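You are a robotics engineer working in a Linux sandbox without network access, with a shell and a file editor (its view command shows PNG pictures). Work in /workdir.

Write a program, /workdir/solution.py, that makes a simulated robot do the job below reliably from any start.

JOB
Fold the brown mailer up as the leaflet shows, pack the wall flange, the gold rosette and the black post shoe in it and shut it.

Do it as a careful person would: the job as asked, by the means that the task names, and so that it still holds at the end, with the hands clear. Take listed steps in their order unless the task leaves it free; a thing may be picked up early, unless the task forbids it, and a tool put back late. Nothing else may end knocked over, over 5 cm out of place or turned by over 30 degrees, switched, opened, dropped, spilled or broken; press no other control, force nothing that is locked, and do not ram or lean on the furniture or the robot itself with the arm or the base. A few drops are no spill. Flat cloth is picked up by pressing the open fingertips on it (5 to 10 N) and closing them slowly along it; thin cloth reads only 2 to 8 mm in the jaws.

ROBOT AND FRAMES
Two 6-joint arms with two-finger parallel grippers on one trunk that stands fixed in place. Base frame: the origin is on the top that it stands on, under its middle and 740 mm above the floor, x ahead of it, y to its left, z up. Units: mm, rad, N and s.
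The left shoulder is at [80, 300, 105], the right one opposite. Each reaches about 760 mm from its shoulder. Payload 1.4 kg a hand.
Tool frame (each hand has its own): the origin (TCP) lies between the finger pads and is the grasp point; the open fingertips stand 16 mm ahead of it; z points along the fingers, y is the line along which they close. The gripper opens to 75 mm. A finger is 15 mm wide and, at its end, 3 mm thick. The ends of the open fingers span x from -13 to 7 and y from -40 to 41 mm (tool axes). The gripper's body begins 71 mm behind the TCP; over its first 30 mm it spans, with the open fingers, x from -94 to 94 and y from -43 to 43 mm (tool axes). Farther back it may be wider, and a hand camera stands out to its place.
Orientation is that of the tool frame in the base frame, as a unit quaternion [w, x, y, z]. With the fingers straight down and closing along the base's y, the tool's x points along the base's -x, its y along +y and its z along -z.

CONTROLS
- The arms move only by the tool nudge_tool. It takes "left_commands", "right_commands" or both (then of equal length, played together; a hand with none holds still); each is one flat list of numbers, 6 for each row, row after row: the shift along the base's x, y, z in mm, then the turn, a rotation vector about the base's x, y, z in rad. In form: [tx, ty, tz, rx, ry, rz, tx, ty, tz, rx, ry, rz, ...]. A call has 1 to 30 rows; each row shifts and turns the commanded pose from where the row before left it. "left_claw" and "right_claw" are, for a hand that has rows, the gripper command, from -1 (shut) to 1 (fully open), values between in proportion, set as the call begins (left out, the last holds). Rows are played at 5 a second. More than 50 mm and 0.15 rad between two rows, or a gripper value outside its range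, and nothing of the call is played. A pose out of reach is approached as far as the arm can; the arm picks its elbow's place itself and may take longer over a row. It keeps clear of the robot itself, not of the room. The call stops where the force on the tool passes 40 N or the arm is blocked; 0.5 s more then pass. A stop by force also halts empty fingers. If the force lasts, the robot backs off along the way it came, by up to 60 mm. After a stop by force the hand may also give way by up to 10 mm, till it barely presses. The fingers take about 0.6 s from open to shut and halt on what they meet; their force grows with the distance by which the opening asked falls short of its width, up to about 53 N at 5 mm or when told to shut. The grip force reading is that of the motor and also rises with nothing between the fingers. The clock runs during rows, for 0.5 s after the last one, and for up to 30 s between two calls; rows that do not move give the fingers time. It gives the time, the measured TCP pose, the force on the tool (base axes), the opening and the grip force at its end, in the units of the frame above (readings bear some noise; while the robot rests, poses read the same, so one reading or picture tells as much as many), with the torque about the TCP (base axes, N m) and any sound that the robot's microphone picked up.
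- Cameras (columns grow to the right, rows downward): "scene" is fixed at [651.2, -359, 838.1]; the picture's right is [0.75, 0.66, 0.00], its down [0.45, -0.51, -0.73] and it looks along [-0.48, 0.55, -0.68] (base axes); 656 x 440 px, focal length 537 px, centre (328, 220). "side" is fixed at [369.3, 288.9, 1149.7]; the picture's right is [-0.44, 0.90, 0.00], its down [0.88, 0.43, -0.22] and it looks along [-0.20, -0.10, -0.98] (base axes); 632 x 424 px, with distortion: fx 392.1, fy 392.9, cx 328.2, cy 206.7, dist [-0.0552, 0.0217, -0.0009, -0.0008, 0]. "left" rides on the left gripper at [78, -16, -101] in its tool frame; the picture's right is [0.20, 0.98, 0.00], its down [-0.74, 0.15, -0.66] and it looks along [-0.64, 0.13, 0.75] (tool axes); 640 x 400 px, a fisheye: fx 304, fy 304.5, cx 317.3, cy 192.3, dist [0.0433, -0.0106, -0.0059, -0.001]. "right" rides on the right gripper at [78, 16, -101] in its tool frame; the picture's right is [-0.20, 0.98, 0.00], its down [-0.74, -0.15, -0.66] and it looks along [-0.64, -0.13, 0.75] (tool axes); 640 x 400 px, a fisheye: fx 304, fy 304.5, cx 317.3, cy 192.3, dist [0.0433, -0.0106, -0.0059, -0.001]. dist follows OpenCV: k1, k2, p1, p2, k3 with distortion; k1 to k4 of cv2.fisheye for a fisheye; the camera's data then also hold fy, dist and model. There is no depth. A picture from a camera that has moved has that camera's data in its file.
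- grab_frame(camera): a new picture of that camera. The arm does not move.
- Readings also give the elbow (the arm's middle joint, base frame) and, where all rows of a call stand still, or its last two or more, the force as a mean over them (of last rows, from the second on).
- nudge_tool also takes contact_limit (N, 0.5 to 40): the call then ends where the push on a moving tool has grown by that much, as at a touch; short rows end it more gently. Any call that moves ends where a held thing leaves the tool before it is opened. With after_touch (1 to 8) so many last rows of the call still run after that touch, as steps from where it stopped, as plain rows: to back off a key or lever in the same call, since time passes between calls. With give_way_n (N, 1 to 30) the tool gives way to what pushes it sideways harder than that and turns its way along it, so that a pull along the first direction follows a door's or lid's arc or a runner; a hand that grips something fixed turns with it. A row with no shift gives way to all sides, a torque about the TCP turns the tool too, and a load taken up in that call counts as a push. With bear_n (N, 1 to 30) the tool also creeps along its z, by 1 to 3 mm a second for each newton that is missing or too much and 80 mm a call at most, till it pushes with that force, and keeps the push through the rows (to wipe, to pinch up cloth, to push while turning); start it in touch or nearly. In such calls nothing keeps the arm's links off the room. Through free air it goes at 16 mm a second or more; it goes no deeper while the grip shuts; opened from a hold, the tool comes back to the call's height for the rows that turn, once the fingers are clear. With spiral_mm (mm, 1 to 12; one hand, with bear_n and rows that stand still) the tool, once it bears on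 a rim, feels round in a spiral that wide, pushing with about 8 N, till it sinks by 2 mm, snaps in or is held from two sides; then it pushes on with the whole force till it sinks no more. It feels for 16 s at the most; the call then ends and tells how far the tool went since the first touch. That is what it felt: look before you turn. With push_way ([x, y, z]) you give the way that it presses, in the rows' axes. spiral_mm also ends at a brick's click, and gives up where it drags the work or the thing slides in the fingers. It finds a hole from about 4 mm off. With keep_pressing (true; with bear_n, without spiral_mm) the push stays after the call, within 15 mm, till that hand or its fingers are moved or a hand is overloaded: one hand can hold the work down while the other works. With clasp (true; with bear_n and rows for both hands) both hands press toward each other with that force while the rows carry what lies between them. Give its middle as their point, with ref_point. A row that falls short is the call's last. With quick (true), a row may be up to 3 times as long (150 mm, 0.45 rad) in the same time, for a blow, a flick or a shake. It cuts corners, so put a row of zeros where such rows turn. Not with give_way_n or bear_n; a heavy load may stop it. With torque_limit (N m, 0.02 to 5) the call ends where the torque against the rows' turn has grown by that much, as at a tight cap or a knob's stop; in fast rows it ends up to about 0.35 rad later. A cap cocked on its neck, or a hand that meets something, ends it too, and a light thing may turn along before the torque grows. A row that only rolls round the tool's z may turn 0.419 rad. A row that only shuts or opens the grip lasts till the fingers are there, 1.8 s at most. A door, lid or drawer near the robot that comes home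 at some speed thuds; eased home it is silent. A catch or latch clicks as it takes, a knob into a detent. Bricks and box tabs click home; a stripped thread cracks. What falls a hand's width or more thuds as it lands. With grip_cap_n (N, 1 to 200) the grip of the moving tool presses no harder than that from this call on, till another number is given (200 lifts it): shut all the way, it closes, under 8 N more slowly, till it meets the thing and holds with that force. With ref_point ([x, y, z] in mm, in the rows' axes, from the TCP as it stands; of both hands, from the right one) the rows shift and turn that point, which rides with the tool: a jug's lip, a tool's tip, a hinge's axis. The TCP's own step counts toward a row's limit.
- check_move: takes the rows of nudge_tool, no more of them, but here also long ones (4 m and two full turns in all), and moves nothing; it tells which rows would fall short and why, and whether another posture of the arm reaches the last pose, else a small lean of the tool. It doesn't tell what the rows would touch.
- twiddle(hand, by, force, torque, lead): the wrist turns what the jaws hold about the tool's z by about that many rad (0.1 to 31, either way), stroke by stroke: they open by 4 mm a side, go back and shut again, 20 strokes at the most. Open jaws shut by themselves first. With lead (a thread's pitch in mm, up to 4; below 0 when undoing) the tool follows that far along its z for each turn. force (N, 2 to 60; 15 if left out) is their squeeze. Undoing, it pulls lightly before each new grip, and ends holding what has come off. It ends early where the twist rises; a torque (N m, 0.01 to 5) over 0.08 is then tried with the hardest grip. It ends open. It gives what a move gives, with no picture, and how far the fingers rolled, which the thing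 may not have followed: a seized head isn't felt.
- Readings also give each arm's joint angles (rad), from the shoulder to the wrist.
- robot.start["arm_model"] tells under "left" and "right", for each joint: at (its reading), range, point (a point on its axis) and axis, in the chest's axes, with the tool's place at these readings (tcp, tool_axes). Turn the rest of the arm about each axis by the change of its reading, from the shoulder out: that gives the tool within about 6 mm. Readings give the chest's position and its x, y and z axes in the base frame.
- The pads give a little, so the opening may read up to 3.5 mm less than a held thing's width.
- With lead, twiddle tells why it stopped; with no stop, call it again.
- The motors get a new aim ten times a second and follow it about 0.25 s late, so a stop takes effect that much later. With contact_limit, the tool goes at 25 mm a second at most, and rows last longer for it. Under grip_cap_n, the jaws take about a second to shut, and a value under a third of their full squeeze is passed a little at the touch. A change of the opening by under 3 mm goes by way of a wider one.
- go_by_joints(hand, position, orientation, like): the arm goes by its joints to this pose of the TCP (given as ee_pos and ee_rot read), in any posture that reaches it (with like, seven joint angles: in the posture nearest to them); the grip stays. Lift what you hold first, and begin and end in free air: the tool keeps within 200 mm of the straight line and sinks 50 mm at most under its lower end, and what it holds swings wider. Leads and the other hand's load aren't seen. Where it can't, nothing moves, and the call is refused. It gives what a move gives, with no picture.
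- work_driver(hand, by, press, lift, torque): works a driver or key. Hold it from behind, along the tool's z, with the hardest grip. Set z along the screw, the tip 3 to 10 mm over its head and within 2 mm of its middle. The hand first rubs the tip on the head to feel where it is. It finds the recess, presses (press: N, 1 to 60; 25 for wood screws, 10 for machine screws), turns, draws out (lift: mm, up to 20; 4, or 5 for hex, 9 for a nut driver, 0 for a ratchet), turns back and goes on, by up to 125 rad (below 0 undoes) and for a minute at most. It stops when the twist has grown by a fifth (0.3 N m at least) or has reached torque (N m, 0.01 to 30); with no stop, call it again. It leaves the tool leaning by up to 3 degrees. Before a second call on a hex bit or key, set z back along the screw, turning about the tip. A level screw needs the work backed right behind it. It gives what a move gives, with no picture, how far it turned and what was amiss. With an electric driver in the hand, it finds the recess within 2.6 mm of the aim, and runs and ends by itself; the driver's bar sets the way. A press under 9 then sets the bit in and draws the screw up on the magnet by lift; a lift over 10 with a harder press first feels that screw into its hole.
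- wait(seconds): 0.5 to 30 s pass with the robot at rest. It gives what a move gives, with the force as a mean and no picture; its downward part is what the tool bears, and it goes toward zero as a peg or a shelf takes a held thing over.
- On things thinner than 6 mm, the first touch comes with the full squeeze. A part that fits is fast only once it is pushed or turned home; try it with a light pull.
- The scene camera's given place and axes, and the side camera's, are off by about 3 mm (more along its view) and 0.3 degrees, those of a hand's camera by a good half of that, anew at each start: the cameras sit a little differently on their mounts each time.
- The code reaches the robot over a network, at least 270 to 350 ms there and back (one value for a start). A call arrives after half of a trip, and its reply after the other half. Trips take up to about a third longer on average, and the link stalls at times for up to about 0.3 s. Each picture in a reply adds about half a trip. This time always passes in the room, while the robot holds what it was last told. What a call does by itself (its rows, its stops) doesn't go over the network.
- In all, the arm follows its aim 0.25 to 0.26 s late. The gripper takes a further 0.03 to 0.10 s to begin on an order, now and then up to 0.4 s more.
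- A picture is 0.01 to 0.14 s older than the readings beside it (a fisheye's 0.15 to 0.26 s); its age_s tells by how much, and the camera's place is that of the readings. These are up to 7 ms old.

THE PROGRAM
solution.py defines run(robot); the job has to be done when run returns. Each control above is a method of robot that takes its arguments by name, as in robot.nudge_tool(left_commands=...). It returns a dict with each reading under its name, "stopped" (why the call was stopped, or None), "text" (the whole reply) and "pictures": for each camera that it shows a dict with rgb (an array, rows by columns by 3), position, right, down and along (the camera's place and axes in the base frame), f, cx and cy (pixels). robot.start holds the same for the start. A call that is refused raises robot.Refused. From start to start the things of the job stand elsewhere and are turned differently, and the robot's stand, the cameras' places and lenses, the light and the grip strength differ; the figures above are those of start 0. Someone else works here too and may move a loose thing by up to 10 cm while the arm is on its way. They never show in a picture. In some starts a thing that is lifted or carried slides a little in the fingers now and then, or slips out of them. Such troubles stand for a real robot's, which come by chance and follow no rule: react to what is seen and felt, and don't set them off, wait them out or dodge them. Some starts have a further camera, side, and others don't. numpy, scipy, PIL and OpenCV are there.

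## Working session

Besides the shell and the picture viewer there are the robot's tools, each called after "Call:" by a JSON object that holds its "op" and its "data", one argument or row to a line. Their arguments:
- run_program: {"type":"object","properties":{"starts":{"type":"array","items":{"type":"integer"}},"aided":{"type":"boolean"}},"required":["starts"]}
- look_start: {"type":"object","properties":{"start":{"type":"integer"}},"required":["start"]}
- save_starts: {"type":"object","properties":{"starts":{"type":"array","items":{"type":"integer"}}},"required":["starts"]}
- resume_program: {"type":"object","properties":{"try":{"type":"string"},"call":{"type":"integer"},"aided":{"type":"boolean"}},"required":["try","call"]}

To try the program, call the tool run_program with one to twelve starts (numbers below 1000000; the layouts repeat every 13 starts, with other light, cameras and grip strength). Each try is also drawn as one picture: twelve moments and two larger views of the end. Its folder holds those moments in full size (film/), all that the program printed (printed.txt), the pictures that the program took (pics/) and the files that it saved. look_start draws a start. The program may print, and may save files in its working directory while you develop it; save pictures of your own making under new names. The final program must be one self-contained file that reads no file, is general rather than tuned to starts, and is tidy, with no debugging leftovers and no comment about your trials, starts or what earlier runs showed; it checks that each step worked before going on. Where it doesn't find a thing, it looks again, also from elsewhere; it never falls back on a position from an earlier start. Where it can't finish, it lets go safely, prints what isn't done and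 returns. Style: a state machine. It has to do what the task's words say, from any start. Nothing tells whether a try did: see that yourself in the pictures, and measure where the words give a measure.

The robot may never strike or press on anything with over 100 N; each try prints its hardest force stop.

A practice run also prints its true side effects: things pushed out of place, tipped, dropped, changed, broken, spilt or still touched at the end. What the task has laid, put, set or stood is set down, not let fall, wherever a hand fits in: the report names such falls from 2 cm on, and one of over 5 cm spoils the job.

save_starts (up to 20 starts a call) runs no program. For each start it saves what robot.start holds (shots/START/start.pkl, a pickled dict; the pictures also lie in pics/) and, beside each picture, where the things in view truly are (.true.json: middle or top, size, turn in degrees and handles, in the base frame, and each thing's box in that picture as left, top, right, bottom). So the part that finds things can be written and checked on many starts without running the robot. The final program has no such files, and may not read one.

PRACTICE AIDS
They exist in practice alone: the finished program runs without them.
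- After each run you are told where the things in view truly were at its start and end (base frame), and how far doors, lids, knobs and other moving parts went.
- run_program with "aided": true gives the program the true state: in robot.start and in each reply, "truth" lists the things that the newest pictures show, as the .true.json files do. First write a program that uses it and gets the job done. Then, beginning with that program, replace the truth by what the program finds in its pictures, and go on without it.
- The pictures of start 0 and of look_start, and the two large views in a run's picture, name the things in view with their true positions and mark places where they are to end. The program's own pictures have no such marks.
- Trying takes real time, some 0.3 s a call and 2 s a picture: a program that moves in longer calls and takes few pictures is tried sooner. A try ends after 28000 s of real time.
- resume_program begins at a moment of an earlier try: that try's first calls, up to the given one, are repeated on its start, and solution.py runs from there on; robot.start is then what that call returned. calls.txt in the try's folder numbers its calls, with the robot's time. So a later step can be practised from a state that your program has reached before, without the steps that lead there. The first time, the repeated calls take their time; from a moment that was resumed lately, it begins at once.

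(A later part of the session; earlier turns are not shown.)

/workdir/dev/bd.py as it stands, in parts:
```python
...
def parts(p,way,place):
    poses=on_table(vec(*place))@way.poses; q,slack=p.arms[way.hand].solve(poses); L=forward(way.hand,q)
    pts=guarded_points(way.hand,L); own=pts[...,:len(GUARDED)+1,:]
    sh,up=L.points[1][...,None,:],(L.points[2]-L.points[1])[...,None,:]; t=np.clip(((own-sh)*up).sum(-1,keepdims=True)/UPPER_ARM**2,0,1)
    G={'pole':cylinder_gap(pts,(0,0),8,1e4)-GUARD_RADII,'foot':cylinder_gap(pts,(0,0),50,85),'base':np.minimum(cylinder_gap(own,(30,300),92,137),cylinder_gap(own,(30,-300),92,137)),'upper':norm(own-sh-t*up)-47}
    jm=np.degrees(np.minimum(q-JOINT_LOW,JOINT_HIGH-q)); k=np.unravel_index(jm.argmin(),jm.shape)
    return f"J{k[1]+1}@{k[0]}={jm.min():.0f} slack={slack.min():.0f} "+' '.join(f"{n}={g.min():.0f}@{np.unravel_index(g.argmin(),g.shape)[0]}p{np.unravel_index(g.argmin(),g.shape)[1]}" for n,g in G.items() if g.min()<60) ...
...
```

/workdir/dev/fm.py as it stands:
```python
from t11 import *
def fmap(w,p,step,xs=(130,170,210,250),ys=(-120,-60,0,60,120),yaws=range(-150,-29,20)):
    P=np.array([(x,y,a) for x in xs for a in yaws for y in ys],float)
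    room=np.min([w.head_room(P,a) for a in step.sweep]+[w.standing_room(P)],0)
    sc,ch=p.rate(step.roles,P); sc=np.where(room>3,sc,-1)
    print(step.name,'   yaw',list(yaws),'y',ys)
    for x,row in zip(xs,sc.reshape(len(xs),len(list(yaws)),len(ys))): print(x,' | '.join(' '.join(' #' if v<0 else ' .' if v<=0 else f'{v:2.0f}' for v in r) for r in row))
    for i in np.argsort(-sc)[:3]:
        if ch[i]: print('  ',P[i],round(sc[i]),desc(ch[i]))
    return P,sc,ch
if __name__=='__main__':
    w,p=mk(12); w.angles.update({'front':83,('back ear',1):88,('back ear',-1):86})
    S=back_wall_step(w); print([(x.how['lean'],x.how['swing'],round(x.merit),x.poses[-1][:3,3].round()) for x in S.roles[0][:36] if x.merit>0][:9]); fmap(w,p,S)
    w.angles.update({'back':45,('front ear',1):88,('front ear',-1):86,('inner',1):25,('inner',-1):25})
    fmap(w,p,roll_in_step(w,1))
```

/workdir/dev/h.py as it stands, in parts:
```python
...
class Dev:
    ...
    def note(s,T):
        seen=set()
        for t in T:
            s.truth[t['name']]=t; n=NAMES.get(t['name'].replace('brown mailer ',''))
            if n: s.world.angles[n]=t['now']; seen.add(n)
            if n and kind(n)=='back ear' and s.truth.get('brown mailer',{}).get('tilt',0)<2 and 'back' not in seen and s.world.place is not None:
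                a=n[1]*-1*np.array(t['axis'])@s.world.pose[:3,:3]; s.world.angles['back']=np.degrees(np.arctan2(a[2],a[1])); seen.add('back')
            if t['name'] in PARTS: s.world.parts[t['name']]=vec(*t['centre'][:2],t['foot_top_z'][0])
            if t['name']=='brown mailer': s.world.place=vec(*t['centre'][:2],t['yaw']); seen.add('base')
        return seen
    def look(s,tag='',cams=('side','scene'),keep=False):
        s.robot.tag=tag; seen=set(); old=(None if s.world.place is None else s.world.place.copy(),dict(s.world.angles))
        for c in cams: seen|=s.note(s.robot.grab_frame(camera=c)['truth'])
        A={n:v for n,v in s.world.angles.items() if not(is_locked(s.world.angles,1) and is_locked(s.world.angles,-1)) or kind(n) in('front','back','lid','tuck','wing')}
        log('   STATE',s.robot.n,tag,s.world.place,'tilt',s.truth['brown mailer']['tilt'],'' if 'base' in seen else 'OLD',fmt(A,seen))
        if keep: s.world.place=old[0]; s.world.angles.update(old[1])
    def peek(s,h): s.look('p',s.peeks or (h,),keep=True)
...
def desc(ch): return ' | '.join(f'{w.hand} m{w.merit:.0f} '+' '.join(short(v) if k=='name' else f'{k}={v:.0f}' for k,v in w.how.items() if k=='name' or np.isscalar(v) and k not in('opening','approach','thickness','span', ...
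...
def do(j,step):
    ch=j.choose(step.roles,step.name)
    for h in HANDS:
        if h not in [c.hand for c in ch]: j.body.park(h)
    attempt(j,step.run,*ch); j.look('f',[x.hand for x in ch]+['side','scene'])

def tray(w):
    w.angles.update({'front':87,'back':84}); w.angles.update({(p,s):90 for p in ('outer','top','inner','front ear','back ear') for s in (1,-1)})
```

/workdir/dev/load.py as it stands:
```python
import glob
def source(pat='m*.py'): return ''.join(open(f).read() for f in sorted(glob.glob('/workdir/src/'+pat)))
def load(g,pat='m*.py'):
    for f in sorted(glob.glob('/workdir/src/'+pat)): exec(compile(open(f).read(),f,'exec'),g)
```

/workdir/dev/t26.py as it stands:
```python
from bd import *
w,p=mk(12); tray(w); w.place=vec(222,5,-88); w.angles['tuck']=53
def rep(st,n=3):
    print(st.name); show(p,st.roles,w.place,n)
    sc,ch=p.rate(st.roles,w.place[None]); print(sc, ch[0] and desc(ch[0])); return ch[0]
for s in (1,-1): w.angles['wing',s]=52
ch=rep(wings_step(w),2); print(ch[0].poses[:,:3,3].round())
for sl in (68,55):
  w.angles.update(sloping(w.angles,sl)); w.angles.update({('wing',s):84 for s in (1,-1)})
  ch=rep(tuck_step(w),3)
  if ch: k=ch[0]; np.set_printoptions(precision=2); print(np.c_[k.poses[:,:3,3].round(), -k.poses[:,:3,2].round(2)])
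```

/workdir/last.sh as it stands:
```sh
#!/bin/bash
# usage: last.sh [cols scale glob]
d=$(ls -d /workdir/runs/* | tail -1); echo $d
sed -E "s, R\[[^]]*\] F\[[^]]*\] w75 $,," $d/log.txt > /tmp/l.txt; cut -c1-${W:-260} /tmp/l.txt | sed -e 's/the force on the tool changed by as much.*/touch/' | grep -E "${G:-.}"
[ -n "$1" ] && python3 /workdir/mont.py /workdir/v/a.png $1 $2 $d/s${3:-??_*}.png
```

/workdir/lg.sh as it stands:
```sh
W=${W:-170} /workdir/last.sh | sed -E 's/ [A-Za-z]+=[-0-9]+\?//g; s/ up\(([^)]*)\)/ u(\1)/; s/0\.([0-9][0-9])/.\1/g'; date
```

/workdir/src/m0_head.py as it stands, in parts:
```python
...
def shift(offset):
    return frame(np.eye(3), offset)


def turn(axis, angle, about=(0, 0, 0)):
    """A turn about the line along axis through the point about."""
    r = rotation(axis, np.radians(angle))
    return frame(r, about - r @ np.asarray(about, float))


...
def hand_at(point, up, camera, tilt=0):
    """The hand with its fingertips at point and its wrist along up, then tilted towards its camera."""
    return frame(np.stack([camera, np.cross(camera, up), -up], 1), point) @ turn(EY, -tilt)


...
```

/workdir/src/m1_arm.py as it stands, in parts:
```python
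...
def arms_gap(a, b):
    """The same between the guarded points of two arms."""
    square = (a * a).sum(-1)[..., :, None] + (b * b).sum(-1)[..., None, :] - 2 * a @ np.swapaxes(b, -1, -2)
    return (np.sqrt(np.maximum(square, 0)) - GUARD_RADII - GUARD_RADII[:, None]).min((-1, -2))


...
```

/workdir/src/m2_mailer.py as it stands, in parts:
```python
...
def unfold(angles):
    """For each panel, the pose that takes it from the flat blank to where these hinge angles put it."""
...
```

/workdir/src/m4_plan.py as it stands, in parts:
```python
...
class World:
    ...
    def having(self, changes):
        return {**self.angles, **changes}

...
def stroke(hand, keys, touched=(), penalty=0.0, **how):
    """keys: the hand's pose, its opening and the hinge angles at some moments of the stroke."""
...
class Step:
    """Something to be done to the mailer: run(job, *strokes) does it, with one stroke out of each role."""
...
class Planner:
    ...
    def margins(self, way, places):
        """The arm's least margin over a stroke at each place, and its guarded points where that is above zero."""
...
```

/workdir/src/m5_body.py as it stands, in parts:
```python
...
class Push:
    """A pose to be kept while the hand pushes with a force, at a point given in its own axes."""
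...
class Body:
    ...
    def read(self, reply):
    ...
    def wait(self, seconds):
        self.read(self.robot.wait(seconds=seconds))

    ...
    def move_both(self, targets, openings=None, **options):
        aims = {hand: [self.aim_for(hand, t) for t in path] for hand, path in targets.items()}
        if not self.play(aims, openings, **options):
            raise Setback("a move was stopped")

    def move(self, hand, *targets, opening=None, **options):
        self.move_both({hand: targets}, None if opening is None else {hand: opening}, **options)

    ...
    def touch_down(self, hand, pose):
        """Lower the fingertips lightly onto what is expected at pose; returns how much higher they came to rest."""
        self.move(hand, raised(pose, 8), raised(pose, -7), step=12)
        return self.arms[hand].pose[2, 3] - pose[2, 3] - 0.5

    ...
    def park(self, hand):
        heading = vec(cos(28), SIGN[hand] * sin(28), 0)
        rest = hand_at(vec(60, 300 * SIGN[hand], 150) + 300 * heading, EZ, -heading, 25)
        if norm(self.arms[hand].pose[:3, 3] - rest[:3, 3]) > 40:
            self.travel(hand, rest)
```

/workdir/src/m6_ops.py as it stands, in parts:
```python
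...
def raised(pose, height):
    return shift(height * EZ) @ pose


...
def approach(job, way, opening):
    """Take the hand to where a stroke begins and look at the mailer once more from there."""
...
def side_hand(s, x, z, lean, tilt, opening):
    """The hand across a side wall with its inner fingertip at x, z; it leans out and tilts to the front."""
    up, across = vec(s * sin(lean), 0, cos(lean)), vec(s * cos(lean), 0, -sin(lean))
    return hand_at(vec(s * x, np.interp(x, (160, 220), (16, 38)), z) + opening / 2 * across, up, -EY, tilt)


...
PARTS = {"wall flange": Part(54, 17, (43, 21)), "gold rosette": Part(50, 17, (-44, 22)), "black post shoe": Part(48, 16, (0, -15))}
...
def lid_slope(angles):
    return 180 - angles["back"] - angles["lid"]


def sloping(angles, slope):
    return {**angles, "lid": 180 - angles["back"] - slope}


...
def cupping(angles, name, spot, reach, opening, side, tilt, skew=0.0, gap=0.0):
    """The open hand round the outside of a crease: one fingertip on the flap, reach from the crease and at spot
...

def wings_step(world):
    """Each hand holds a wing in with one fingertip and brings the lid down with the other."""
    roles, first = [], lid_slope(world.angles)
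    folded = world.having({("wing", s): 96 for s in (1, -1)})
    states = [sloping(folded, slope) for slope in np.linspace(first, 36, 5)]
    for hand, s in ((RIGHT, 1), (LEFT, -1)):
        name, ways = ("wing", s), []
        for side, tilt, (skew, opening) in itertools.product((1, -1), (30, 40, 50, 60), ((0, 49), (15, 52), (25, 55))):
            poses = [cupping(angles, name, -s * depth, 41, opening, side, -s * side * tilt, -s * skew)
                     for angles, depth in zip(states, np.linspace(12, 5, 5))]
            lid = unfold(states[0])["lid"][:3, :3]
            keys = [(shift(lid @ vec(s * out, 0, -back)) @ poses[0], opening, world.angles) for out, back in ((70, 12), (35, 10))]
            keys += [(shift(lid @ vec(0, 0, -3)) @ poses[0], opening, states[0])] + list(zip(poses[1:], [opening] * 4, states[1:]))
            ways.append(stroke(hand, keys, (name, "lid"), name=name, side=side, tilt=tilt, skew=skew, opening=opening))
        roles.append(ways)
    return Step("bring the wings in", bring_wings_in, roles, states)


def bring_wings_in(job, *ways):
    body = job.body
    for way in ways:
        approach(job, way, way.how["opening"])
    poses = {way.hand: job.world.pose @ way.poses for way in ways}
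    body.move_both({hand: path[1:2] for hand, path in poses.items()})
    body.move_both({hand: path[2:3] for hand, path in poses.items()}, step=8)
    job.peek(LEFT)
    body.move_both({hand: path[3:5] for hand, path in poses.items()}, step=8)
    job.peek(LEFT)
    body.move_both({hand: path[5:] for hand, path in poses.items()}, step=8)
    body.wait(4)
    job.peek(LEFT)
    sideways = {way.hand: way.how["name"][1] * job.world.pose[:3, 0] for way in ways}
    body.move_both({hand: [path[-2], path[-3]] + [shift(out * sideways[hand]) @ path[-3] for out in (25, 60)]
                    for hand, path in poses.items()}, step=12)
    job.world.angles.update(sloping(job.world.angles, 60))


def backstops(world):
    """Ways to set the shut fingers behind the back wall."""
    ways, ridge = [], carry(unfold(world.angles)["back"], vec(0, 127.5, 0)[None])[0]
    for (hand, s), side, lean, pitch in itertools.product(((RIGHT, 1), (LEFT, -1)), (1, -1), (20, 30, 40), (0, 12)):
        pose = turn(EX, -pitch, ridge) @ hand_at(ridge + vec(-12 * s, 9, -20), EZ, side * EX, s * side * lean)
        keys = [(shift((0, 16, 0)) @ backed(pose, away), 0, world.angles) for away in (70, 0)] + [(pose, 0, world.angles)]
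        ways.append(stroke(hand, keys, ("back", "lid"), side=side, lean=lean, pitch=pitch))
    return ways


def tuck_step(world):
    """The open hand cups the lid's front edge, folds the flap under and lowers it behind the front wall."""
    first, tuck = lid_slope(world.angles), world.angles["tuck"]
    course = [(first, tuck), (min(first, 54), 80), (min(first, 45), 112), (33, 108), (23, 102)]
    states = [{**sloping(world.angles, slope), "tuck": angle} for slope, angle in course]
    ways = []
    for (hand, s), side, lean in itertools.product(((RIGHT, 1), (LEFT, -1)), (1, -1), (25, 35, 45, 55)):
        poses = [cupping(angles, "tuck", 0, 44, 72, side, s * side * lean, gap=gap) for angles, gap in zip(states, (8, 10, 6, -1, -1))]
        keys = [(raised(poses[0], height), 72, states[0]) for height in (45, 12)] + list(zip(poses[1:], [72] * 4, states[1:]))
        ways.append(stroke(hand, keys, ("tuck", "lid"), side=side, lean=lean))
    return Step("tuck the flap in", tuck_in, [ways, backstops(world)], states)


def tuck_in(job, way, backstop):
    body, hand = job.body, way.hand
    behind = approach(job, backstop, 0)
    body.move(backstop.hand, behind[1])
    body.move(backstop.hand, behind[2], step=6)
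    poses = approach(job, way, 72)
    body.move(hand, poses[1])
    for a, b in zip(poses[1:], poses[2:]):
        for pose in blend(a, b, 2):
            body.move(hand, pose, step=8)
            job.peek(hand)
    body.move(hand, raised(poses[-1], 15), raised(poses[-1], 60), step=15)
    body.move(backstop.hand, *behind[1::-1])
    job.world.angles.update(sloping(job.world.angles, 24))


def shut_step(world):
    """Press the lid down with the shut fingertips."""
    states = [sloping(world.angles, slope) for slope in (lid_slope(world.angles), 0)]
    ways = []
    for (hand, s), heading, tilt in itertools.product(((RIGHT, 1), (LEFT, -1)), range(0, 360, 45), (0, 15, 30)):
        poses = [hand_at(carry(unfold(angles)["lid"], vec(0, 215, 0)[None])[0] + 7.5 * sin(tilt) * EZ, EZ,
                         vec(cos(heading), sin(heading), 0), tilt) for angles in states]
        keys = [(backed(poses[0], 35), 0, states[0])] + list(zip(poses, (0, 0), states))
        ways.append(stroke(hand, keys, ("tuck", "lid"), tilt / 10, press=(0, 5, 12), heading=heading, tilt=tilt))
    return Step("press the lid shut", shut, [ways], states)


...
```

```bash
cd /workdir; cat > dev/t27.py <<'E'
from bd import *
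w,p=mk(12); tray(w); w.place=vec(222,5,-88); w.angles['tuck']=53
w.angles.update(sloping(w.angles,60)); w.angles.update({('wing',s):84 for s in (1,-1)})
st=tuck_step(w)
R=[]
for role in st.roles:
    L=[]
    for k in role:
        m,pts=p.margins(k,w.place[None]); L.append((m[0],k,pts.get(0)))
    R.append(L)
for m,k,_ in R[0]:
    if k.hand==LEFT: print(round(m),desc([k]),parts(p,k,w.place)[0])
for m,k,_ in R[1]:
    if k.hand==RIGHT: print(round(m),desc([k]),parts(p,k,w.place)[0],[round(float(arms_gap(a[2],_[-1:]).min())) for a in R[0] if a[1].hand==LEFT and a[2] is not None and _ is not None])
E
cd dev; python3 t27.py
```

```text
-99 left m10 side=1 lean=25 [  7.  -0. 176.] J6@5=-31 slack=-31 
-99 left m0 side=1 lean=35 [  6.   0. 177.] J6@5=-28 slack=-28 
-99 left m-10 side=1 lean=45 [  5.   1. 178.] J6@2=-28 slack=-28 
-99 left m-19 side=1 lean=55 [  4.   1. 178.] J6@0=-35 slack=-35 
-9 left m25 side=-1 lean=25 [  7.  -0. 176.] J4@0=-3 slack=-3 
31 left m25 side=-1 lean=35 [  6.   0. 177.] J4@0=10 slack=10 
72 left m20 side=-1 lean=45 [  5.   1. 178.] J4@0=24 slack=24 
72 left m11 side=-1 lean=55 [  4.   1. 178.] J3@5=28 slack=24 
66 right m5 side=1 lean=20 pitch=0 [-12.  90.  52.] J4@0=22 slack=22  [-47, -50, -44, -25]
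24 right m18 side=1 lean=20 pitch=12 [-12.  86.  51.] J4@0=8 slack=8  [-52, -42, -56, -29]
100 right m2 side=1 lean=30 pitch=0 [-12.  90.  52.] J4@0=33 slack=33  [-50, -39, -15, -23]
61 right m14 side=1 lean=30 pitch=12 [-12.  86.  51.] J4@0=20 slack=20  [-53, -46, -19, -25]
103 right m-2 side=1 lean=40 pitch=0 [-12.  90.  52.] J4@0=44 slack=44  [-32, -22, -19, -22]
92 right m8 side=1 lean=40 pitch=12 [-12.  86.  51.] J4@0=32 slack=32  [-35, -24, -22, -23]
-99 right m-4 side=-1 lean=20 pitch=0 [-12.  90.  52.] J6@2=-14 slack=-14  []
-99 right m3 side=-1 lean=20 pitch=12 [-12.  86.  51.] J6@2=-12 slack=-12  []
-99 right m-11 side=-1 lean=30 pitch=0 [-12.  90.  52.] J6@2=-13 slack=-13  []
-99 right m-11 side=-1 lean=30 pitch=12 [-12.  86.  51.] J6@2=-12 slack=-12  []
-99 right m-13 side=-1 lean=40 pitch=0 [-12.  90.  52.] J6@2=-13 slack=-13  []
-99 right m-14 side=-1 lean=40 pitch=12 [-12.  86.  51.] J6@2=-13 slack=-13  []
```

```bash
cd /workdir; python3 - <<'E'
s=open('src/m6_ops.py').read()
s=s.replace("""for (hand, s), side, lean, pitch in itertools.product(((RIGHT, 1), (LEFT, -1)), (1, -1), (20, 30, 40), (0, 12)):
        pose = turn(EX, -pitch, ridge) @ hand_at(ridge + vec(-12 * s, 9, -20), EZ, side * EX, s * side * lean)""","""for (hand, s), spot, lean, pitch in itertools.product(((RIGHT, 1), (LEFT, -1)), (5, 25, 45), (30, 40), (12, 20)):
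        pose = turn(EX, -pitch, ridge) @ hand_at(ridge + vec(s * spot, 9, -17), EZ, s * EX, lean)""")
s=s.replace("""("back", "lid"), side=side, lean=lean, pitch=pitch))""","""("back", "lid"), spot / 10, spot=spot, lean=lean, pitch=pitch))""")
s=s.replace("""    for (hand, s), side, lean in itertools.product(((RIGHT, 1), (LEFT, -1)), (1, -1), (25, 35, 45, 55)):
        poses = [cupping(angles, "tuck", 0, 44, 72, side, s * side * lean, gap=gap)""","""    for (hand, s), spot, lean in itertools.product(((RIGHT, 1), (LEFT, -1)), (20, 35, 50), (35, 45)):
        poses = [cupping(angles, "tuck", s * spot, 44, 72, s, lean, gap=gap)""")
s=s.replace("""("tuck", "lid"), side=side, lean=lean))""","""("tuck", "lid"), spot / 10, spot=spot, lean=lean))""")
open('src/m6_ops.py','w').write(s)
E
cd dev; python3 t27.py; python3 t26.py | tail -16
```

```text
25 left m23 spot=20 lean=35 [-14.   0. 177.] J4@0=8 slack=8 
63 left m18 spot=20 lean=45 [-15.   1. 178.] J4@0=21 slack=21 
21 left m18 spot=35 lean=35 [-29.   0. 177.] J4@0=7 slack=7 
55 left m15 spot=35 lean=45 [-30.   1. 178.] J4@0=18 slack=18 
15 left m18 spot=50 lean=35 [-44.   0. 177.] J4@0=5 slack=5 
47 left m15 spot=50 lean=45 [-45.   1. 178.] J4@0=16 slack=16 
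56 right m16 spot=5 lean=30 pitch=12 [ 5. 87. 53.] J4@0=19 slack=19  [-25, -19, -16, -8, -4, -18]
27 right m23 spot=5 lean=30 pitch=20 [ 5. 84. 53.] J4@0=9 slack=9  [-18, -15, -18, -4, -8, -14]
87 right m10 spot=5 lean=40 pitch=12 [ 5. 87. 53.] J4@0=29 slack=29  [-12, -16, -13, -24, -24, -13]
60 right m17 spot=5 lean=40 pitch=20 [ 5. 84. 53.] J4@0=20 slack=20  [-16, -14, -11, -20, -20, -11]
53 right m14 spot=25 lean=30 pitch=12 [25. 87. 53.] J4@0=18 slack=18  [-13, -10, -6, -21, -19, -17]
24 right m21 spot=25 lean=30 pitch=20 [25. 84. 53.] J4@0=8 slack=8  [-15, -7, -5, -16, -16, -13]
80 right m8 spot=25 lean=40 pitch=12 [25. 87. 53.] J4@0=27 slack=27  [-18, -21, -24, -9, -12, 6]
53 right m15 spot=25 lean=40 pitch=20 [25. 84. 53.] J4@0=18 slack=18  [-15, -18, -20, -7, -10, 7]
49 right m12 spot=45 lean=30 pitch=12 [45. 87. 53.] J4@0=16 slack=16  [-11, -21, -21, -13, -17, 0]
21 right m19 spot=45 lean=30 pitch=20 [45. 84. 53.] J4@0=7 slack=7  [-9, -16, -17, -10, -13, 2]
72 right m10 spot=45 lean=40 pitch=12 [45. 87. 53.] J4@0=24 slack=24  [-21, -4, -8, 11, 7, 25]
45 right m16 spot=45 lean=40 pitch=20 [45. 84. 53.] J4@0=15 slack=15  [-17, -2, -6, 12, 8, 26]
 [-45.   -13.    86.    -0.71  -0.18   0.69]]
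tuck the flap in
   23 left m23 spot=20 lean=35 [-14.  -8. 171.] J4@0=14 slack=14 
   23 right m23 spot=20 lean=35 [ 14.  -8. 171.] J4@0=12 slack=12 
   18 left m18 spot=35 lean=35 [-29.  -8. 171.] J4@0=13 slack=13 
   24 left m24 spot=5 lean=30 pitch=20 [-5. 84. 53.] J4@0=12 slack=12 
   24 right m24 spot=5 lean=30 pitch=20 [ 5. 84. 53.] J4@0=9 slack=9 
   22 left m22 spot=25 lean=30 pitch=20 [-25.  84.  53.] J4@0=11 slack=11 
   apart [-73. -71. -63. -63. -61. -53.]
[20.14] left m18 spot=50 lean=35 [-44.  -8. 171.] | right m20 spot=45 lean=40 pitch=20 [45. 84. 53.]
[[-44.    -8.   204.    -0.57   0.24   0.78]
 [-44.    -8.   171.    -0.57   0.24   0.78]
 [-44.    -5.   144.    -0.57   0.07   0.82]
 [-44.     4.   113.    -0.57   0.04   0.82]
 [-44.    -5.    96.    -0.57  -0.05   0.82]
 [-44.   -13.    85.    -0.57  -0.2    0.79]]
```

```bash
cd /workdir; cp src/m6_ops.py dev/m6_old2.py; python3 - <<'E'
s=open('src/m6_ops.py').read()
a=s.index('def backstops'); b=s.index('def shut_step')
s=s[:a]+'''def tuck_step(world):
    """The open hand cups the lid's front edge, folds the flap under and lowers it behind the front wall."""
    first, tuck = lid_slope(world.angles), world.angles["tuck"]
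    # the lid's slope, the flap's angle, the front fingertip's reach and the rear one's gap
    course = [(first, tuck, 49, 8), (min(first, 58), 80, 49, 10), (min(first, 56), 110, 49, 9), (44, 108, 48, 2),
              (33, 106, 45, -1), (21, 102, 35, -1)]
    states = [{**sloping(world.angles, slope), "tuck": angle} for slope, angle, *_ in course]
    ways = []
    for (hand, s), spot, lean in itertools.product(((RIGHT, 1), (LEFT, -1)), (0, 20), (35, 42, 50)):
        poses = [cupping(angles, "tuck", s * spot, reach, 74, s, lean, gap=gap) for angles, (*_, reach, gap) in zip(states, course)]
        keys = [(raised(poses[0], height), 74, states[0]) for height in (45, 12)] + list(zip(poses[1:], [74] * 5, states[1:]))
        ways.append(stroke(hand, keys, ("tuck", "lid"), spot / 10, spot=spot, lean=lean))
    return Step("tuck the flap in", tuck_in, [ways], states)


def tuck_in(job, way):
    body, hand = job.body, way.hand
    poses = approach(job, way, 74)
    body.move(hand, poses[1])
    for pose in poses[2:]:
        body.move(hand, pose, step=8)
        job.peek(hand)
    body.move(hand, raised(poses[-1], 15), raised(poses[-1], 60), step=15)
    job.world.angles.update(sloping(job.world.angles, 24))


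'''+s[b:]
open('src/m6_ops.py','w').write(s)
s=open('dev/h.py').read()
s=s.replace("            if t['name'] in PARTS: s.world.parts","""            if n in('tuck',('wing',1),('wing',-1)) and 'lid' not in seen and s.world.place is not None and n!='tuck':
                a=n[1]*-1*np.array(t['axis'])@s.world.pose[:3,:3]; s.world.angles['lid']=np.degrees(np.arctan2(a[2],a[1]))%360-s.world.angles['back']; seen.add('lid')
            if t['name'] in PARTS: s.world.parts""")
open('dev/h.py','w').write(s)
E
cd dev; python3 t26.py | tail -24; cd ..; python3 - <<'E'
import pickle,glob
for f in sorted(glob.glob('/workdir/runs/068_start12/p06[0-2].pkl')):
    d=pickle.load(open(f,'rb')); print(d['cam'],[(t['name'][13:],t.get('now'),t.get('axis')) for t in d['truth'] if 'wing' in t['name'] or 'lid' in t['name'] or 'tuck' in t['name']])
E
cat > solution.py <<'E'
import sys; sys.path.insert(0,'/workdir/dev')
from h import *
@guarded
def run(j):
    j.look('a',('side','scene')); j.peeks=('side','scene')
    w=j.world; tray(w)
    do(j,wings_step(w))
    j.body.wait(3); j.look('w',('left','right','side','scene'))
    do(j,tuck_step(w))
    if w.angles['tuck']<80: return
    do(j,shut_step(w))
    j.body.park(LEFT);j.body.park(RIGHT); j.body.wait(10)
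    j.look('parked')
E
```

```text
tuck the flap in
   20 left m20 spot=0 lean=42 [  6.  11. 188.] J4@0=12 slack=12 
   20 right m20 spot=0 lean=42 [ -6.  11. 188.] J4@0=9 slack=9 
   16 left m16 spot=20 lean=42 [-14.  11. 188.] J4@0=9 slack=9 
[22.4] left m20 spot=0 lean=42 [  6.  11. 188.]
[[  6.    11.   221.    -0.67   0.34   0.66]
 [  6.    11.   188.    -0.67   0.34   0.66]
 [  6.    -3.   150.    -0.67   0.06   0.74]
 [  6.    10.   126.    -0.67   0.08   0.74]
 [  6.    -0.   110.    -0.67   0.03   0.74]
 [  6.    -6.    97.    -0.67  -0.05   0.74]
 [  6.    -9.    87.    -0.67  -0.09   0.74]]
tuck the flap in
   25 left m25 spot=0 lean=35 [  6. -11. 172.] J4@0=18 slack=18 
   25 right m25 spot=0 lean=35 [ -6. -11. 172.] J4@0=15 slack=15 
   23 left m23 spot=20 lean=35 [-14. -11. 172.] J4@0=16 slack=16 
[28.56] left m25 spot=0 lean=35 [  6. -11. 172.]
[[  6.   -11.   205.    -0.57   0.2    0.79]
 [  6.   -11.   172.    -0.57   0.2    0.79]
 [  6.    -7.   146.    -0.57   0.02   0.82]
 [  6.     9.   124.    -0.57   0.07   0.82]
 [  6.    -0.   109.    -0.57   0.03   0.82]
 [  6.    -6.    96.    -0.57  -0.05   0.82]
 [  6.    -9.    86.    -0.57  -0.1    0.81]]
left [('right lid wing', 80.2, [0.32, 0.02, -0.95]), ('left lid wing', 80.4, [-0.32, -0.02, 0.95])]
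side [('right lid wing', 80.2, [0.32, 0.02, -0.95]), ('left lid wing', 80.4, [-0.32, -0.02, 0.95])]
scene [('right lid wing', 80.2, [0.32, 0.02, -0.95]), ('left lid wing', 80.4, [-0.32, -0.02, 0.95])]
```

Call:
{"op": "resume_program", "data": {
  "try": "068_start12",
  "call": 595,
  "aided": true
}}

```text
start 12: the program ran to its end; ended at 1294 s after 53 calls; force stops 0; side effects: none; picture: runs/069_start12/film.png
truly, at the start (base frame, mm): brown mailer middle [132.0, -75.0, 2.0], turned -97.0 degrees; wall flange middle [171.0, -455.0, 24.0], turned -122.0 degrees; brown mailer inside top [136.0, -76.0, 3.0], turned -97.0 degrees; gold rosette middle [243.0, -500.0, 24.0], turned -122.0 degrees; black post shoe middle [315.0, -545.0, 23.0], turned -122.0 degrees; order board middle [243.0, -500.0, 8.0], turned -122.0 degrees; brown mailer left lid wing middle [326.0, 16.0, 2.0], turned to 0.0 degrees (shut 90.0, open 0.0); brown mailer left inner wall middle [157.0, 134.0, 2.0], turned to 0.0 degrees (shut 90.0, open 0.0); brown mailer left back ear middle [236.0, 33.0, 2.0], turned to 0.0 degrees (shut 90.0, open 0.0); brown mailer left wall top middle [152.0, 96.0, 2.0], turned to 0.0 degrees (shut 90.0, open 0.0); brown mailer left outer wall middle [148.0, 58.0, 2.0], turned to -0.0 degrees (shut 90.0, open 0.0); brown mailer right inner wall middle [108.0, -285.0, 2.0], turned to 0.0 degrees (shut 90.0, open 0.0); brown mailer right wall top middle [112.0, -247.0, 2.0], turned to 0.0 degrees (shut 90.0, open 0.0); brown mailer lid middle [314.0, -97.0, 2.0], turned to -0.0 degrees (shut 90.0, open 0.0); brown mailer tuck flap middle [400.0, -107.0, 2.0], turned to -0.0 degrees (shut 90.0, open 0.0); leaflet middle [540.0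, -106.0, 133.0], turned -89.0 degrees
truly, at the end (base frame, mm): brown mailer middle [207.0, 7.0, 2.0], turned -79.0 degrees; wall flange middle [231.0, -35.0, 12.0], turned -126.0 degrees; brown mailer inside top [211.0, 8.0, 3.0], turned -79.0 degrees; gold rosette middle [224.0, 57.0, 12.0], turned -22.0 degrees; black post shoe middle [197.0, 5.0, 11.0], turned -22.0 degrees; brown mailer tuck flap middle [203.0, 6.0, 181.0], turned to 60.7 degrees (shut 90.0, open 0.0); brown mailer lid middle [251.0, 16.0, 124.0], turned to 24.3 degrees (shut 90.0, open 0.0); brown mailer right lid wing middle [245.0, -78.0, 115.0], turned to 80.4 degrees (shut 90.0, open 0.0); brown mailer left lid wing middle [209.0, 101.0, 115.0], turned to 80.7 degrees (shut 90.0, open 0.0); brown mailer right wall top middle [226.0, -86.0, 73.0], turned to 89.3 degrees (shut 90.0, open 0.0); brown mailer left wall top middle [188.0, 101.0, 73.0], turned to 89.9 degrees (shut 90.0, open 0.0); brown mailer back wall middle [266.0, 19.0, 37.0], turned to 84.8 degrees (shut 90.0, open 0.0); brown mailer front wall middle [150.0, -4.0, 37.0], turned to 86.6 degrees (shut 90.0, open 0.0); brown mailer right inner wall middle [225.0, -82.0, 38.0], turned to 90.1 degrees (shut 90.0, open 0.0); brown mailer left inner wall middle [189.0, 97.0, 38.0], turned to 89.5 degrees (shut 90.0, open 0.0); brown mailer right outer wall middle [226.0, -89.0, 37.0], turned to 89.6 degrees (shut 90.0, open 0.0)
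truly, parts that move: brown mailer left lid wing turns from 90 (shut) to 0 (open) degrees: 0 at the start, 0 to 99.4 on the way, 80.7 at the end; brown mailer left inner wall turns from 90 (shut) to 0 (open) degrees: 0 at the start, 0 to 89.5 on the way, 89.5 at the end; brown mailer left back ear turns from 90 (shut) to 0 (open) degrees: 0 at the start, 0 to 89.5 on the way, 89.5 at the end; brown mailer left wall top turns from 90 (shut) to 0 (open) degrees: 0 at the start, 0 to 90.1 on the way, 89.9 at the end; brown mailer left outer wall turns from 90 (shut) to 0 (open) degrees: -0 at the start, -0 to 89.6 on the way, 89.6 at the end; brown mailer right inner wall turns from 90 (shut) to 0 (open) degrees: 0 at the start, 0 to 90.6 on the way, 90.1 at the end; brown mailer right wall top turns from 90 (shut) to 0 (open) degrees: 0 at the start, 0 to 90.2 on the way, 89.3 at the end; brown mailer lid turns from 90 (shut) to 0 (open) degrees: -0 at the start, -0.5 to 51.6 on the way, 24.3 at the end
```

```bash
cd /workdir; W=170 ./lg.sh
```

```text
/workdir/runs/069_start12
   STATE 2 a [232.   2. -81.] tilt 0  front=87 back=84 lid=1 tuck=53 Rt=89 LFe=90 Lw=49 Lo=90 Lt=90 Li=89
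   WAY bring the wings in [17.6] right m16 Rw side=-1 tilt=50 skew=25 [111.  66. 158.] | left m25 Lw side=1 tilt=40 skew=15 [-109.   65.  152.] 0.1s
3 R (135,93,171.6)(160,49,149.9) u(.73,.07,.68) F(0,1,0) w55.1 g0 
   STATE 4 c [232.   2. -81.] tilt 0  back=84 lid=1 tuck=53 Rw=53 Lw=49
6 L (-158,46,147.6)(-132,89,158.9) u(-.75,.29,.60) F(1,-2,-0) w51.7 g0 
   STATE 7 c [232.   2. -81.] tilt 0  back=84 lid=1 tuck=53 Rw=53 Lw=49
9 L (-122,44,146.8)(-96,88,158.0) u(-.75,.30,.60) F(0,3,1) w51.7 g0 R (100,92,171.0)(125,47,149.9) up(.73,.08,.68) F(1,1,-0) w55.1 g0 
10 L (-90,37,146.3)(-63,81,157.3) u(-.74,.30,.60) F(-2,2,1) w52.0 g0 R (65,86,169.4)(90,42,148.0) up(.73,.07,.68) F(2,0,0) w55.0 g1 
   STATE 12 p [232.   2. -81.] tilt 0  back=84 lid=1 tuck=53 Rw=95 Lw=92
13 L (-86,5,125.9)(-61,37,157.4) u(-.76,-.03,.65) F(-2,3,2) w52.0 g0 R (64,36,167.8)(88,8,127.1) up(.74,-.27,.62) F(2,2,3) w55.0 g1 
   STATE 15 p [225.   1. -80.] tilt 0  back=85 lid=21 tuck=53 Rw=97 Lw=98
16 L (-85,-10,87.5)(-60,3,131.0) u(-.76,-.35,.55) F(-1,1,2) w52.0 g0 R (63,-3,138.3)(87,-7,89.1) up(.73,-.54,.41) F(-1,1,4) w55.0 g1 
   STATE 19 p [226.   1. -80.] tilt 0  lid=52 Rw=99 Lw=99
20 L (-146,2,120.2)(-120,35,151.2) u(-.75,-.04,.66) F(-0,-1,0) w51.9 g0 R (123,33,161.6)(147,5,121.2) up(.73,-.27,.63) F(-0,-0,-0) w55.1 g0 
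   STATE 24 f [221.   1. -81.] tilt 0  back=85 lid=23 Rw=80 Lw=80
   STATE 29 w [221.   1. -81.] tilt 0  back=85 lid=23 Rw=80 Lw=80
   WAY tuck the flap in [23.7] left m25 spot=0 lean=35 [  6.  16. 190.] 0.0s
30 R (428,54,150.0)(472,21,149.9) u(-.25,-.34,.91) F(1,1,1) w55.1 g0 
31 L (6,48,206.9)(6,-15,245.7) u(-.58,.42,.69) F(-1,-1,-2) w74.3 g0 
   STATE 32 c [221.   1. -81.] tilt 0  front=87 back=85 lid=23 tuck=53 Rw=80 Lw=80
34 L (8,49,171.9)(8,-15,211.2) u(-.58,.43,.70) F(2,3,2) w74.3 g0 
35 L (9,35,154.6)(9,-39,160.4) u(-.59,.06,.81) F(1,2,2) w74.3 g0 
   STATE 37 p [221.   1. -81.] tilt 0  front=87 back=85 lid=27 tuck=85 Rw=82 Lw=83
38 L (13,46,140.4)(12,-28,146.4) u(-.61,.07,.79) F(-1,-0,5) w74.7 g4 
   STATE 40 p [222.  -1. -80.] tilt 1  front=87 back=85 lid=26 tuck=97 Rw=81 Lw=82
41 L (15,45,126.4)(15,-29,126.2) u(-.62,-.00,.79) F(-2,2,2) w74.1 g3 
   STATE 43 p [222.  -1. -80.] tilt 0  front=87 back=85 lid=27 tuck=106 Rw=82 Lw=83
44 L (17,45,121.8)(19,-29,112.9) u(-.63,-.11,.77) F(0,2,4) w74.1 g2 
   STATE 46 p [222.  -2. -80.] tilt 0  front=87 back=85 lid=27 tuck=104 Rw=82 Lw=83
47 L (19,44,121.2)(21,-29,106.6) u(-.64,-.17,.75) F(-0,1,9) w74.2 g3 
   STATE 49 p [222.  -2. -80.] tilt 0  front=87 back=85 lid=28 tuck=99 Rw=83 Lw=83
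50 L (6,29,149.0)(6,-45,139.0) u(-.57,-.11,.81) F(-1,-0,-0) w73.9 g0 
   STATE 53 f [207.   7. -79.] tilt 0  front=87 back=85 lid=24 tuck=61 Rw=80 Lw=81
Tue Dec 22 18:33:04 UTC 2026
```

```bash
cd /workdir; python3 - <<'E'
s=open('src/m6_ops.py').read()
a=s.index('def wings_step'); b=s.index('def tuck_step')
s=s[:a]+'''def wings_step(world):
    """Each hand holds a wing in with one fingertip and brings the lid down with the other. Once the wings are
    between the walls, the hands roll up and take the lid so low that it cannot spring back far enough to free them."""
    roles, first = [], lid_slope(world.angles)
    # the lid's slope, and where the front fingertip is: as on a wing at this angle, this far out and along
    course = [(slope, 96, 41, depth) for slope, depth in zip(np.linspace(first, 42, 4), np.linspace(12, 6, 4))]
    course += [(32, 72, 32, 6), (20, 58, 28, 6), (36, 58, 28, 6), (54, 58, 28, 6)]
    states = [sloping(world.having({("wing", s): 90 for s in (1, -1)}), slope) for slope, *_ in course]
    for hand, s in ((RIGHT, 1), (LEFT, -1)):
        name, ways = ("wing", s), []
        for tilt, (skew, opening) in itertools.product((30, 40, 50, 60), ((0, 49), (15, 52), (25, 55))):
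            poses = [cupping({**angles, name: wing}, name, -s * depth, reach, opening, -s, tilt, -s * skew)
                     for angles, (_, wing, reach, depth) in zip(states, course)]
            first, last = (unfold(angles)["lid"][:3, :3] for angles in (states[0], states[-1]))
            keys = [(shift(first @ vec(s * out, 0, -back)) @ poses[0], opening, world.angles) for out, back in ((70, 12), (35, 10))]
            keys += [(shift(first @ vec(0, 0, -3)) @ poses[0], opening, states[0])]
            keys += [(pose, opening, angles) for pose, angles in zip(poses[1:], states[1:])]
            keys += [(shift(last @ vec(s * out, 0, -15)) @ poses[-1], opening, states[-1]) for out in (10, 70)]
            ways.append(stroke(hand, keys, (name, "lid"), name=name, tilt=tilt, skew=skew, opening=opening))
        roles.append(ways)
    return Step("bring the wings in", bring_wings_in, roles, states)


def bring_wings_in(job, *ways):
    body = job.body
    for way in ways:
        approach(job, way, way.how["opening"])
    poses = {way.hand: job.world.pose @ way.poses for way in ways}
    body.move_both({hand: path[1:2] for hand, path in poses.items()})
    body.move_both({hand: path[2:8] for hand, path in poses.items()}, step=8)
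    body.wait(5)
    job.peek(LEFT)
    body.move_both({hand: path[8:] for hand, path in poses.items()}, step=15)
    job.world.angles.update(sloping(job.world.angles, 52))


'''+s[b:]
open('src/m6_ops.py','w').write(s)
E
cd dev; sed -i 's/for sl in (68,55)/for sl in (52,)/' t26.py; python3 t26.py | head -22; cd ..; sed -i "s/    do(j,tuck_step(w))/    if w.angles['lid']<31: return\n    do(j,tuck_step(w))/" solution.py
```

```text
bring the wings in
   17 right m20 Rw tilt=40 skew=25 [110.  68. 157.] J4@0=6 slack=6 base=58@7p8
   16 right m16 Rw tilt=50 skew=25 [111.  68. 158.] J4@0=13 slack=8 
   20 left m20 Lw tilt=40 skew=25 [-110.   68.  157.] J4@0=7 slack=7 base=57@7p8
   16 left m16 Lw tilt=50 skew=25 [-111.   68.  158.] J3@5=13 slack=7 
   apart [230. 196. 161. 151. 147. 150. 149. 154. 145. 139. 149. 209.]
[19.9] right m20 Rw tilt=40 skew=25 [110.  68. 157.] | left m20 Lw tilt=40 skew=25 [-110.   68.  157.]
[[145.  70. 157.]
 [110.  68. 157.]
 [ 75.  61. 158.]
 [ 75.  32. 150.]
 [ 75.  10. 135.]
 [ 75.  -5. 114.]
 [ 81.  -8. 106.]
 [ 83. -12.  94.]
 [ 83.  -3. 114.]
 [ 83.  13. 133.]
 [ 93.  25. 142.]
 [153.  25. 142.]]
tuck the flap in
   25 left m25 spot=0 lean=35 [  6. -16. 168.] J4@0=21 slack=21 
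   25 right m25 spot=0 lean=35 [ -6. -16. 168.] J4@0=19 slack=19 
```

Call:
{"op": "resume_program", "data": {
  "try": "068_start12",
  "call": 595,
  "aided": true
}}

```text
start 12: the program ran to its end; ended at 1291 s after 48 calls; force stops 0; side effects: fittings box flap is still touched; picture: runs/070_start12/film.png
truly, at the start (base frame, mm): brown mailer middle [132.0, -75.0, 2.0], turned -97.0 degrees; wall flange middle [171.0, -455.0, 24.0], turned -122.0 degrees; brown mailer inside top [136.0, -76.0, 3.0], turned -97.0 degrees; gold rosette middle [243.0, -500.0, 24.0], turned -122.0 degrees; black post shoe middle [315.0, -545.0, 23.0], turned -122.0 degrees; order board middle [243.0, -500.0, 8.0], turned -122.0 degrees; brown mailer left lid wing middle [326.0, 16.0, 2.0], turned to 0.0 degrees (shut 90.0, open 0.0); brown mailer left inner wall middle [157.0, 134.0, 2.0], turned to 0.0 degrees (shut 90.0, open 0.0); brown mailer left back ear middle [236.0, 33.0, 2.0], turned to 0.0 degrees (shut 90.0, open 0.0); brown mailer left wall top middle [152.0, 96.0, 2.0], turned to 0.0 degrees (shut 90.0, open 0.0); brown mailer left outer wall middle [148.0, 58.0, 2.0], turned to -0.0 degrees (shut 90.0, open 0.0); brown mailer right inner wall middle [108.0, -285.0, 2.0], turned to 0.0 degrees (shut 90.0, open 0.0); brown mailer right wall top middle [112.0, -247.0, 2.0], turned to 0.0 degrees (shut 90.0, open 0.0); brown mailer lid middle [314.0, -97.0, 2.0], turned to -0.0 degrees (shut 90.0, open 0.0); brown mailer tuck flap middle [400.0, -107.0, 2.0], turned to -0.0 degrees (shut 90.0, open 0.0); leaflet middle [540.0, -106.0, 133.0], turned -89.0 degrees
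truly, at the end (base frame, mm): brown mailer middle [246.0, 3.0, 2.0], turned -78.0 degrees; wall flange middle [270.0, -38.0, 12.0], turned -125.0 degrees; brown mailer inside top [250.0, 4.0, 3.0], turned -78.0 degrees; black post shoe middle [235.0, 1.0, 11.0], turned -22.0 degrees; brown mailer tuck flap middle [196.0, -8.0, 138.0], turned to 54.1 degrees (shut 90.0, open 0.0); brown mailer lid middle [267.0, 7.0, 109.0], turned to 53.3 degrees (shut 90.0, open 0.0); brown mailer left lid wing middle [232.0, 90.0, 89.0], turned to 88.3 degrees (shut 90.0, open 0.0); brown mailer front wall middle [189.0, -9.0, 37.0], turned to 86.6 degrees (shut 90.0, open 0.0); brown mailer left wall top middle [227.0, 96.0, 73.0], turned to 89.9 degrees (shut 90.0, open 0.0); brown mailer right wall top middle [266.0, -90.0, 73.0], turned to 88.8 degrees (shut 90.0, open 0.0); brown mailer left front ear middle [194.0, 89.0, 37.0], turned to 89.5 degrees (shut 90.0, open 0.0); brown mailer left inner wall middle [228.0, 92.0, 38.0], turned to 89.5 degrees (shut 90.0, open 0.0); brown mailer back wall middle [305.0, 15.0, 37.0], turned to 85.4 degrees (shut 90.0, open 0.0); brown mailer left outer wall middle [226.0, 99.0, 37.0], turned to 89.6 degrees (shut 90.0, open 0.0); brown mailer right inner wall middle [265.0, -87.0, 38.0], turned to 90.6 degrees (shut 90.0, open 0.0); brown mailer right outer wall middle [267.0, -94.0, 37.0], turned to 89.6 degrees (shut 90.0, open 0.0)
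truly, parts that move: brown mailer left lid wing turns from 90 (shut) to 0 (open) degrees: 0 at the start, 0 to 88.7 on the way, 88.3 at the end; brown mailer left inner wall turns from 90 (shut) to 0 (open) degrees: 0 at the start, 0 to 89.5 on the way, 89.5 at the end; brown mailer left back ear turns from 90 (shut) to 0 (open) degrees: 0 at the start, 0 to 89.5 on the way, 89.5 at the end; brown mailer left wall top turns from 90 (shut) to 0 (open) degrees: 0 at the start, 0 to 90 on the way, 89.9 at the end; brown mailer left outer wall turns from 90 (shut) to 0 (open) degrees: -0 at the start, -0 to 89.6 on the way, 89.6 at the end; brown mailer right inner wall turns from 90 (shut) to 0 (open) degrees: 0 at the start, 0 to 90.6 on the way, 90.6 at the end; brown mailer right wall top turns from 90 (shut) to 0 (open) degrees: 0 at the start, 0 to 88.9 on the way, 88.8 at the end; brown mailer lid turns from 90 (shut) to 0 (open) degrees: -0 at the start, -0 to 68.9 on the way, 53.3 at the end
```

```bash
cd /workdir; W=170 ./lg.sh
```

```text
/workdir/runs/070_start12
   STATE 2 a [232.   2. -81.] tilt 0  front=87 back=84 lid=1 tuck=53 Rt=89 LFe=90 Lw=49 Lo=90 Lt=90 Li=89
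   WAY bring the wings in [17.7] right m16 Rw tilt=50 skew=25 [111.  66. 158.] | left m25 Lw tilt=40 skew=15 [-109.   65.  152.] 0.1s
3 R (135,93,170.5)(159,48,149.1) u(.73,.07,.68) F(-0,-2,-1) w55.1 g0 
   STATE 4 c [232.   2. -81.] tilt 0  back=84 lid=1 tuck=53 Rw=53 Lw=49
6 L (-157,46,146.9)(-132,89,158.5) u(-.75,.29,.59) F(0,-2,-1) w51.7 g0 
   STATE 7 c [232.   2. -81.] tilt 0  back=84 lid=1 tuck=53 Rw=53 Lw=49
9 L (-123,45,147.4)(-96,88,158.4) u(-.74,.30,.60) F(-1,1,-1) w51.7 g0 R (101,92,170.6)(125,48,149.3) up(.73,.08,.68) F(1,2,0) w55.1 g0 
10 L (-97,1,88.4)(-56,-3,119.7) u(-.58,-.37,.72) F(0,1,-0) w51.7 g0 R (59,-11,125.4)(100,3,91.0) up(.65,-.51,.56) F(0,1,2) w55.1 g1 
11 L (-97,1,87.3)(-55,-4,117.3) u(-.57,-.40,.72) F(1,1,0) w52.0 g1 R (59,-14,122.9)(100,2,90.2) up(.64,-.52,.56) F(0,2,0) w55.2 g1 
   STATE 14 p [228.   1. -81.] tilt 0  back=85 lid=64 Rw=89 Lw=89
15 L (-173,24,124.7)(-130,36,151.4) u(-.54,.09,.84) F(-0,2,-0) w52.0 g0 R (130,31,161.3)(173,26,126.3) up(.63,-.10,.77) F(-1,-0,1) w55.0 g0 
   STATE 19 f [228.   0. -81.] tilt 0  back=85 lid=46 tuck=53 Rw=88 Lw=88
   STATE 24 w [228.   0. -81.] tilt 0  lid=46 Rw=88 Lw=88
   WAY tuck the flap in [28.7] left m25 spot=0 lean=35 [  6. -22. 164.] 0.0s
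25 R (424,45,149.3)(469,12,149.1) u(-.24,-.33,.91) F(2,1,0) w55.0 g0 
26 L (6,14,192.8)(6,-59,204.4) u(-.57,.13,.81) F(-0,0,-0) w74.3 g0 
   STATE 27 c [228.   0. -81.] tilt 0  front=87 back=85 lid=46 tuck=53 Rw=88 Lw=88
29 L (8,14,160.7)(8,-59,172.3) u(-.57,.13,.81) F(2,2,2) w74.3 g0 
30 L (7,18,145.0)(7,-56,140.3) u(-.58,-.05,.82) F(0,1,2) w74.4 g0 
   STATE 32 p [228.   0. -81.] tilt 0  front=87 back=85 lid=48 tuck=70 Rw=88 Lw=88
33 L (11,34,127.1)(11,-40,126.3) u(-.60,-.01,.80) F(-1,-3,1) w74.4 g0 
   STATE 35 p [242.   2. -77.] tilt 0  front=87 back=85 lid=50 tuck=80 Rw=88 Lw=88
36 L (12,33,118.2)(11,-42,121.1) u(-.60,.04,.80) F(1,-1,2) w74.2 g0 
   STATE 38 p [242.   2. -77.] tilt 0  front=87 back=85 lid=54 tuck=79 Rw=88 Lw=88
39 L (13,28,108.7)(13,-46,104.6) u(-.60,-.04,.80) F(1,1,3) w74.2 g2 
   STATE 41 p [242.   2. -77.] tilt 0  front=87 back=85 lid=63 tuck=79 Rw=89 Lw=88
42 L (14,25,103.4)(14,-48,93.9) u(-.61,-.10,.79) F(-0,0,4) w74.3 g2 
   STATE 44 p [242.   2. -77.] tilt 0  front=87 back=85 lid=69 tuck=78 Rw=89 Lw=89
45 L (8,25,148.6)(7,-49,140.3) u(-.58,-.09,.81) F(-1,0,-1) w73.9 g0 
   STATE 48 f [246.   3. -78.] tilt 0  front=87 back=85 lid=53 tuck=54 Rw=88 Lw=88
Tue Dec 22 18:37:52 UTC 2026
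```

```bash
cd /workdir; python3 - <<'E'
s=open('src/m6_ops.py').read()
s=s.replace('''def tuck_step(world):''','''def pinning_ways(world):
    """Ways to pin the mailer to the table with the shut fingertips on a side wall's top."""
    ways = []
    for (hand, s), lean, tilt in itertools.product(((RIGHT, 1), (LEFT, -1)), (30, 40), (0, 15)):
        pose = shift((0, -36, 0)) @ side_hand(s, 94, 75.5 + 7.5 * sin(tilt), lean, tilt, 0)
        keys = [(shift((s * out, 0, up)) @ pose, 0, world.angles) for out, up in ((35, 45), (0, 0))]
        ways.append(stroke(hand, keys, [(part, s) for part in ("outer", "top", "inner", "wing", "front ear")],
                           tilt / 5 + lean / 10, press=(0, 16), s=s, lean=lean, tilt=tilt))
    return ways


def tuck_step(world):''')
s=s.replace('''tuck_in, [ways], states)''','''tuck_in, [ways, pinning_ways(world)], states)''')
s=s.replace('''def tuck_in(job, way):
    body, hand = job.body, way.hand
''','''def tuck_in(job, way, holder):
    body, hand = job.body, way.hand
    beside, wall = approach(job, holder, 0)
    wall = raised(wall, body.touch_down(holder.hand, wall))
    body.move(holder.hand, Push(wall, -16 * EZ - 2 * holder.how["s"] * job.world.pose[:3, 0]), step=15)
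''')
s=s.replace('''    job.world.angles.update(sloping(job.world.angles, 24))''','''    body.move(holder.hand, wall, raised(wall, 8), beside, step=20)
    job.world.angles.update(sloping(job.world.angles, 24))''')
s=s.replace("{hand: path[2:8] for hand, path in poses.items()}, step=8)","{hand: [path[2]] * 4 + list(path[3:8]) for hand, path in poses.items()}, step=8)")
s=s.replace("((RIGHT, 1), (LEFT, -1)), (0, 20), (35, 42, 50)):","((RIGHT, 1), (LEFT, -1)), (0, 15, 30), (35, 42, 50)):")
open('src/m6_ops.py','w').write(s)
E
cd dev; python3 t26.py | tail -18; cd ..; sed -i "/do(j,wings_step(w))/d; /j.body.wait(3); j.look/d" solution.py; sed -i "s/j.look('a',('side','scene'))/j.look('a',('left','side','scene'))/; s/tray(w)/tray(w); w.angles.update({'back':85,'lid':46,'tuck':53})/" solution.py
```

```text
 [ 93.  25. 142.]
 [153.  25. 142.]]
tuck the flap in
   25 left m25 spot=0 lean=35 [  6. -16. 168.] J4@0=21 slack=21 
   25 right m25 spot=0 lean=35 [ -6. -16. 168.] J4@0=19 slack=19 
   24 left m24 spot=15 lean=35 [ -9. -16. 168.] J4@0=20 slack=20 
   21 left m21 s=-1 lean=40 tilt=0 [-94. -20.  76.] J4@0=29 slack=29 
   21 right m21 s=1 lean=40 tilt=0 [ 94. -20.  76.] J4@0=29 slack=29 
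   18 left m18 s=-1 lean=40 tilt=15 [-94. -20.  77.] J3@1=26 slack=21 
   apart [-73. -75. -82. -77. -78. -82. -84.]
[25.1] left m24 spot=15 lean=35 [ -9. -16. 168.] | right m21 s=1 lean=40 tilt=0 [ 94. -20.  76.]
[[ -9.   -16.   201.    -0.57   0.16   0.8 ]
 [ -9.   -16.   168.    -0.57   0.16   0.8 ]
 [ -9.   -11.   142.    -0.57  -0.02   0.82]
 [ -9.     6.   121.    -0.57   0.03   0.82]
 [ -9.    -0.   109.    -0.57   0.03   0.82]
 [ -9.    -6.    96.    -0.57  -0.05   0.82]
 [ -9.    -9.    86.    -0.57  -0.1    0.81]]
```

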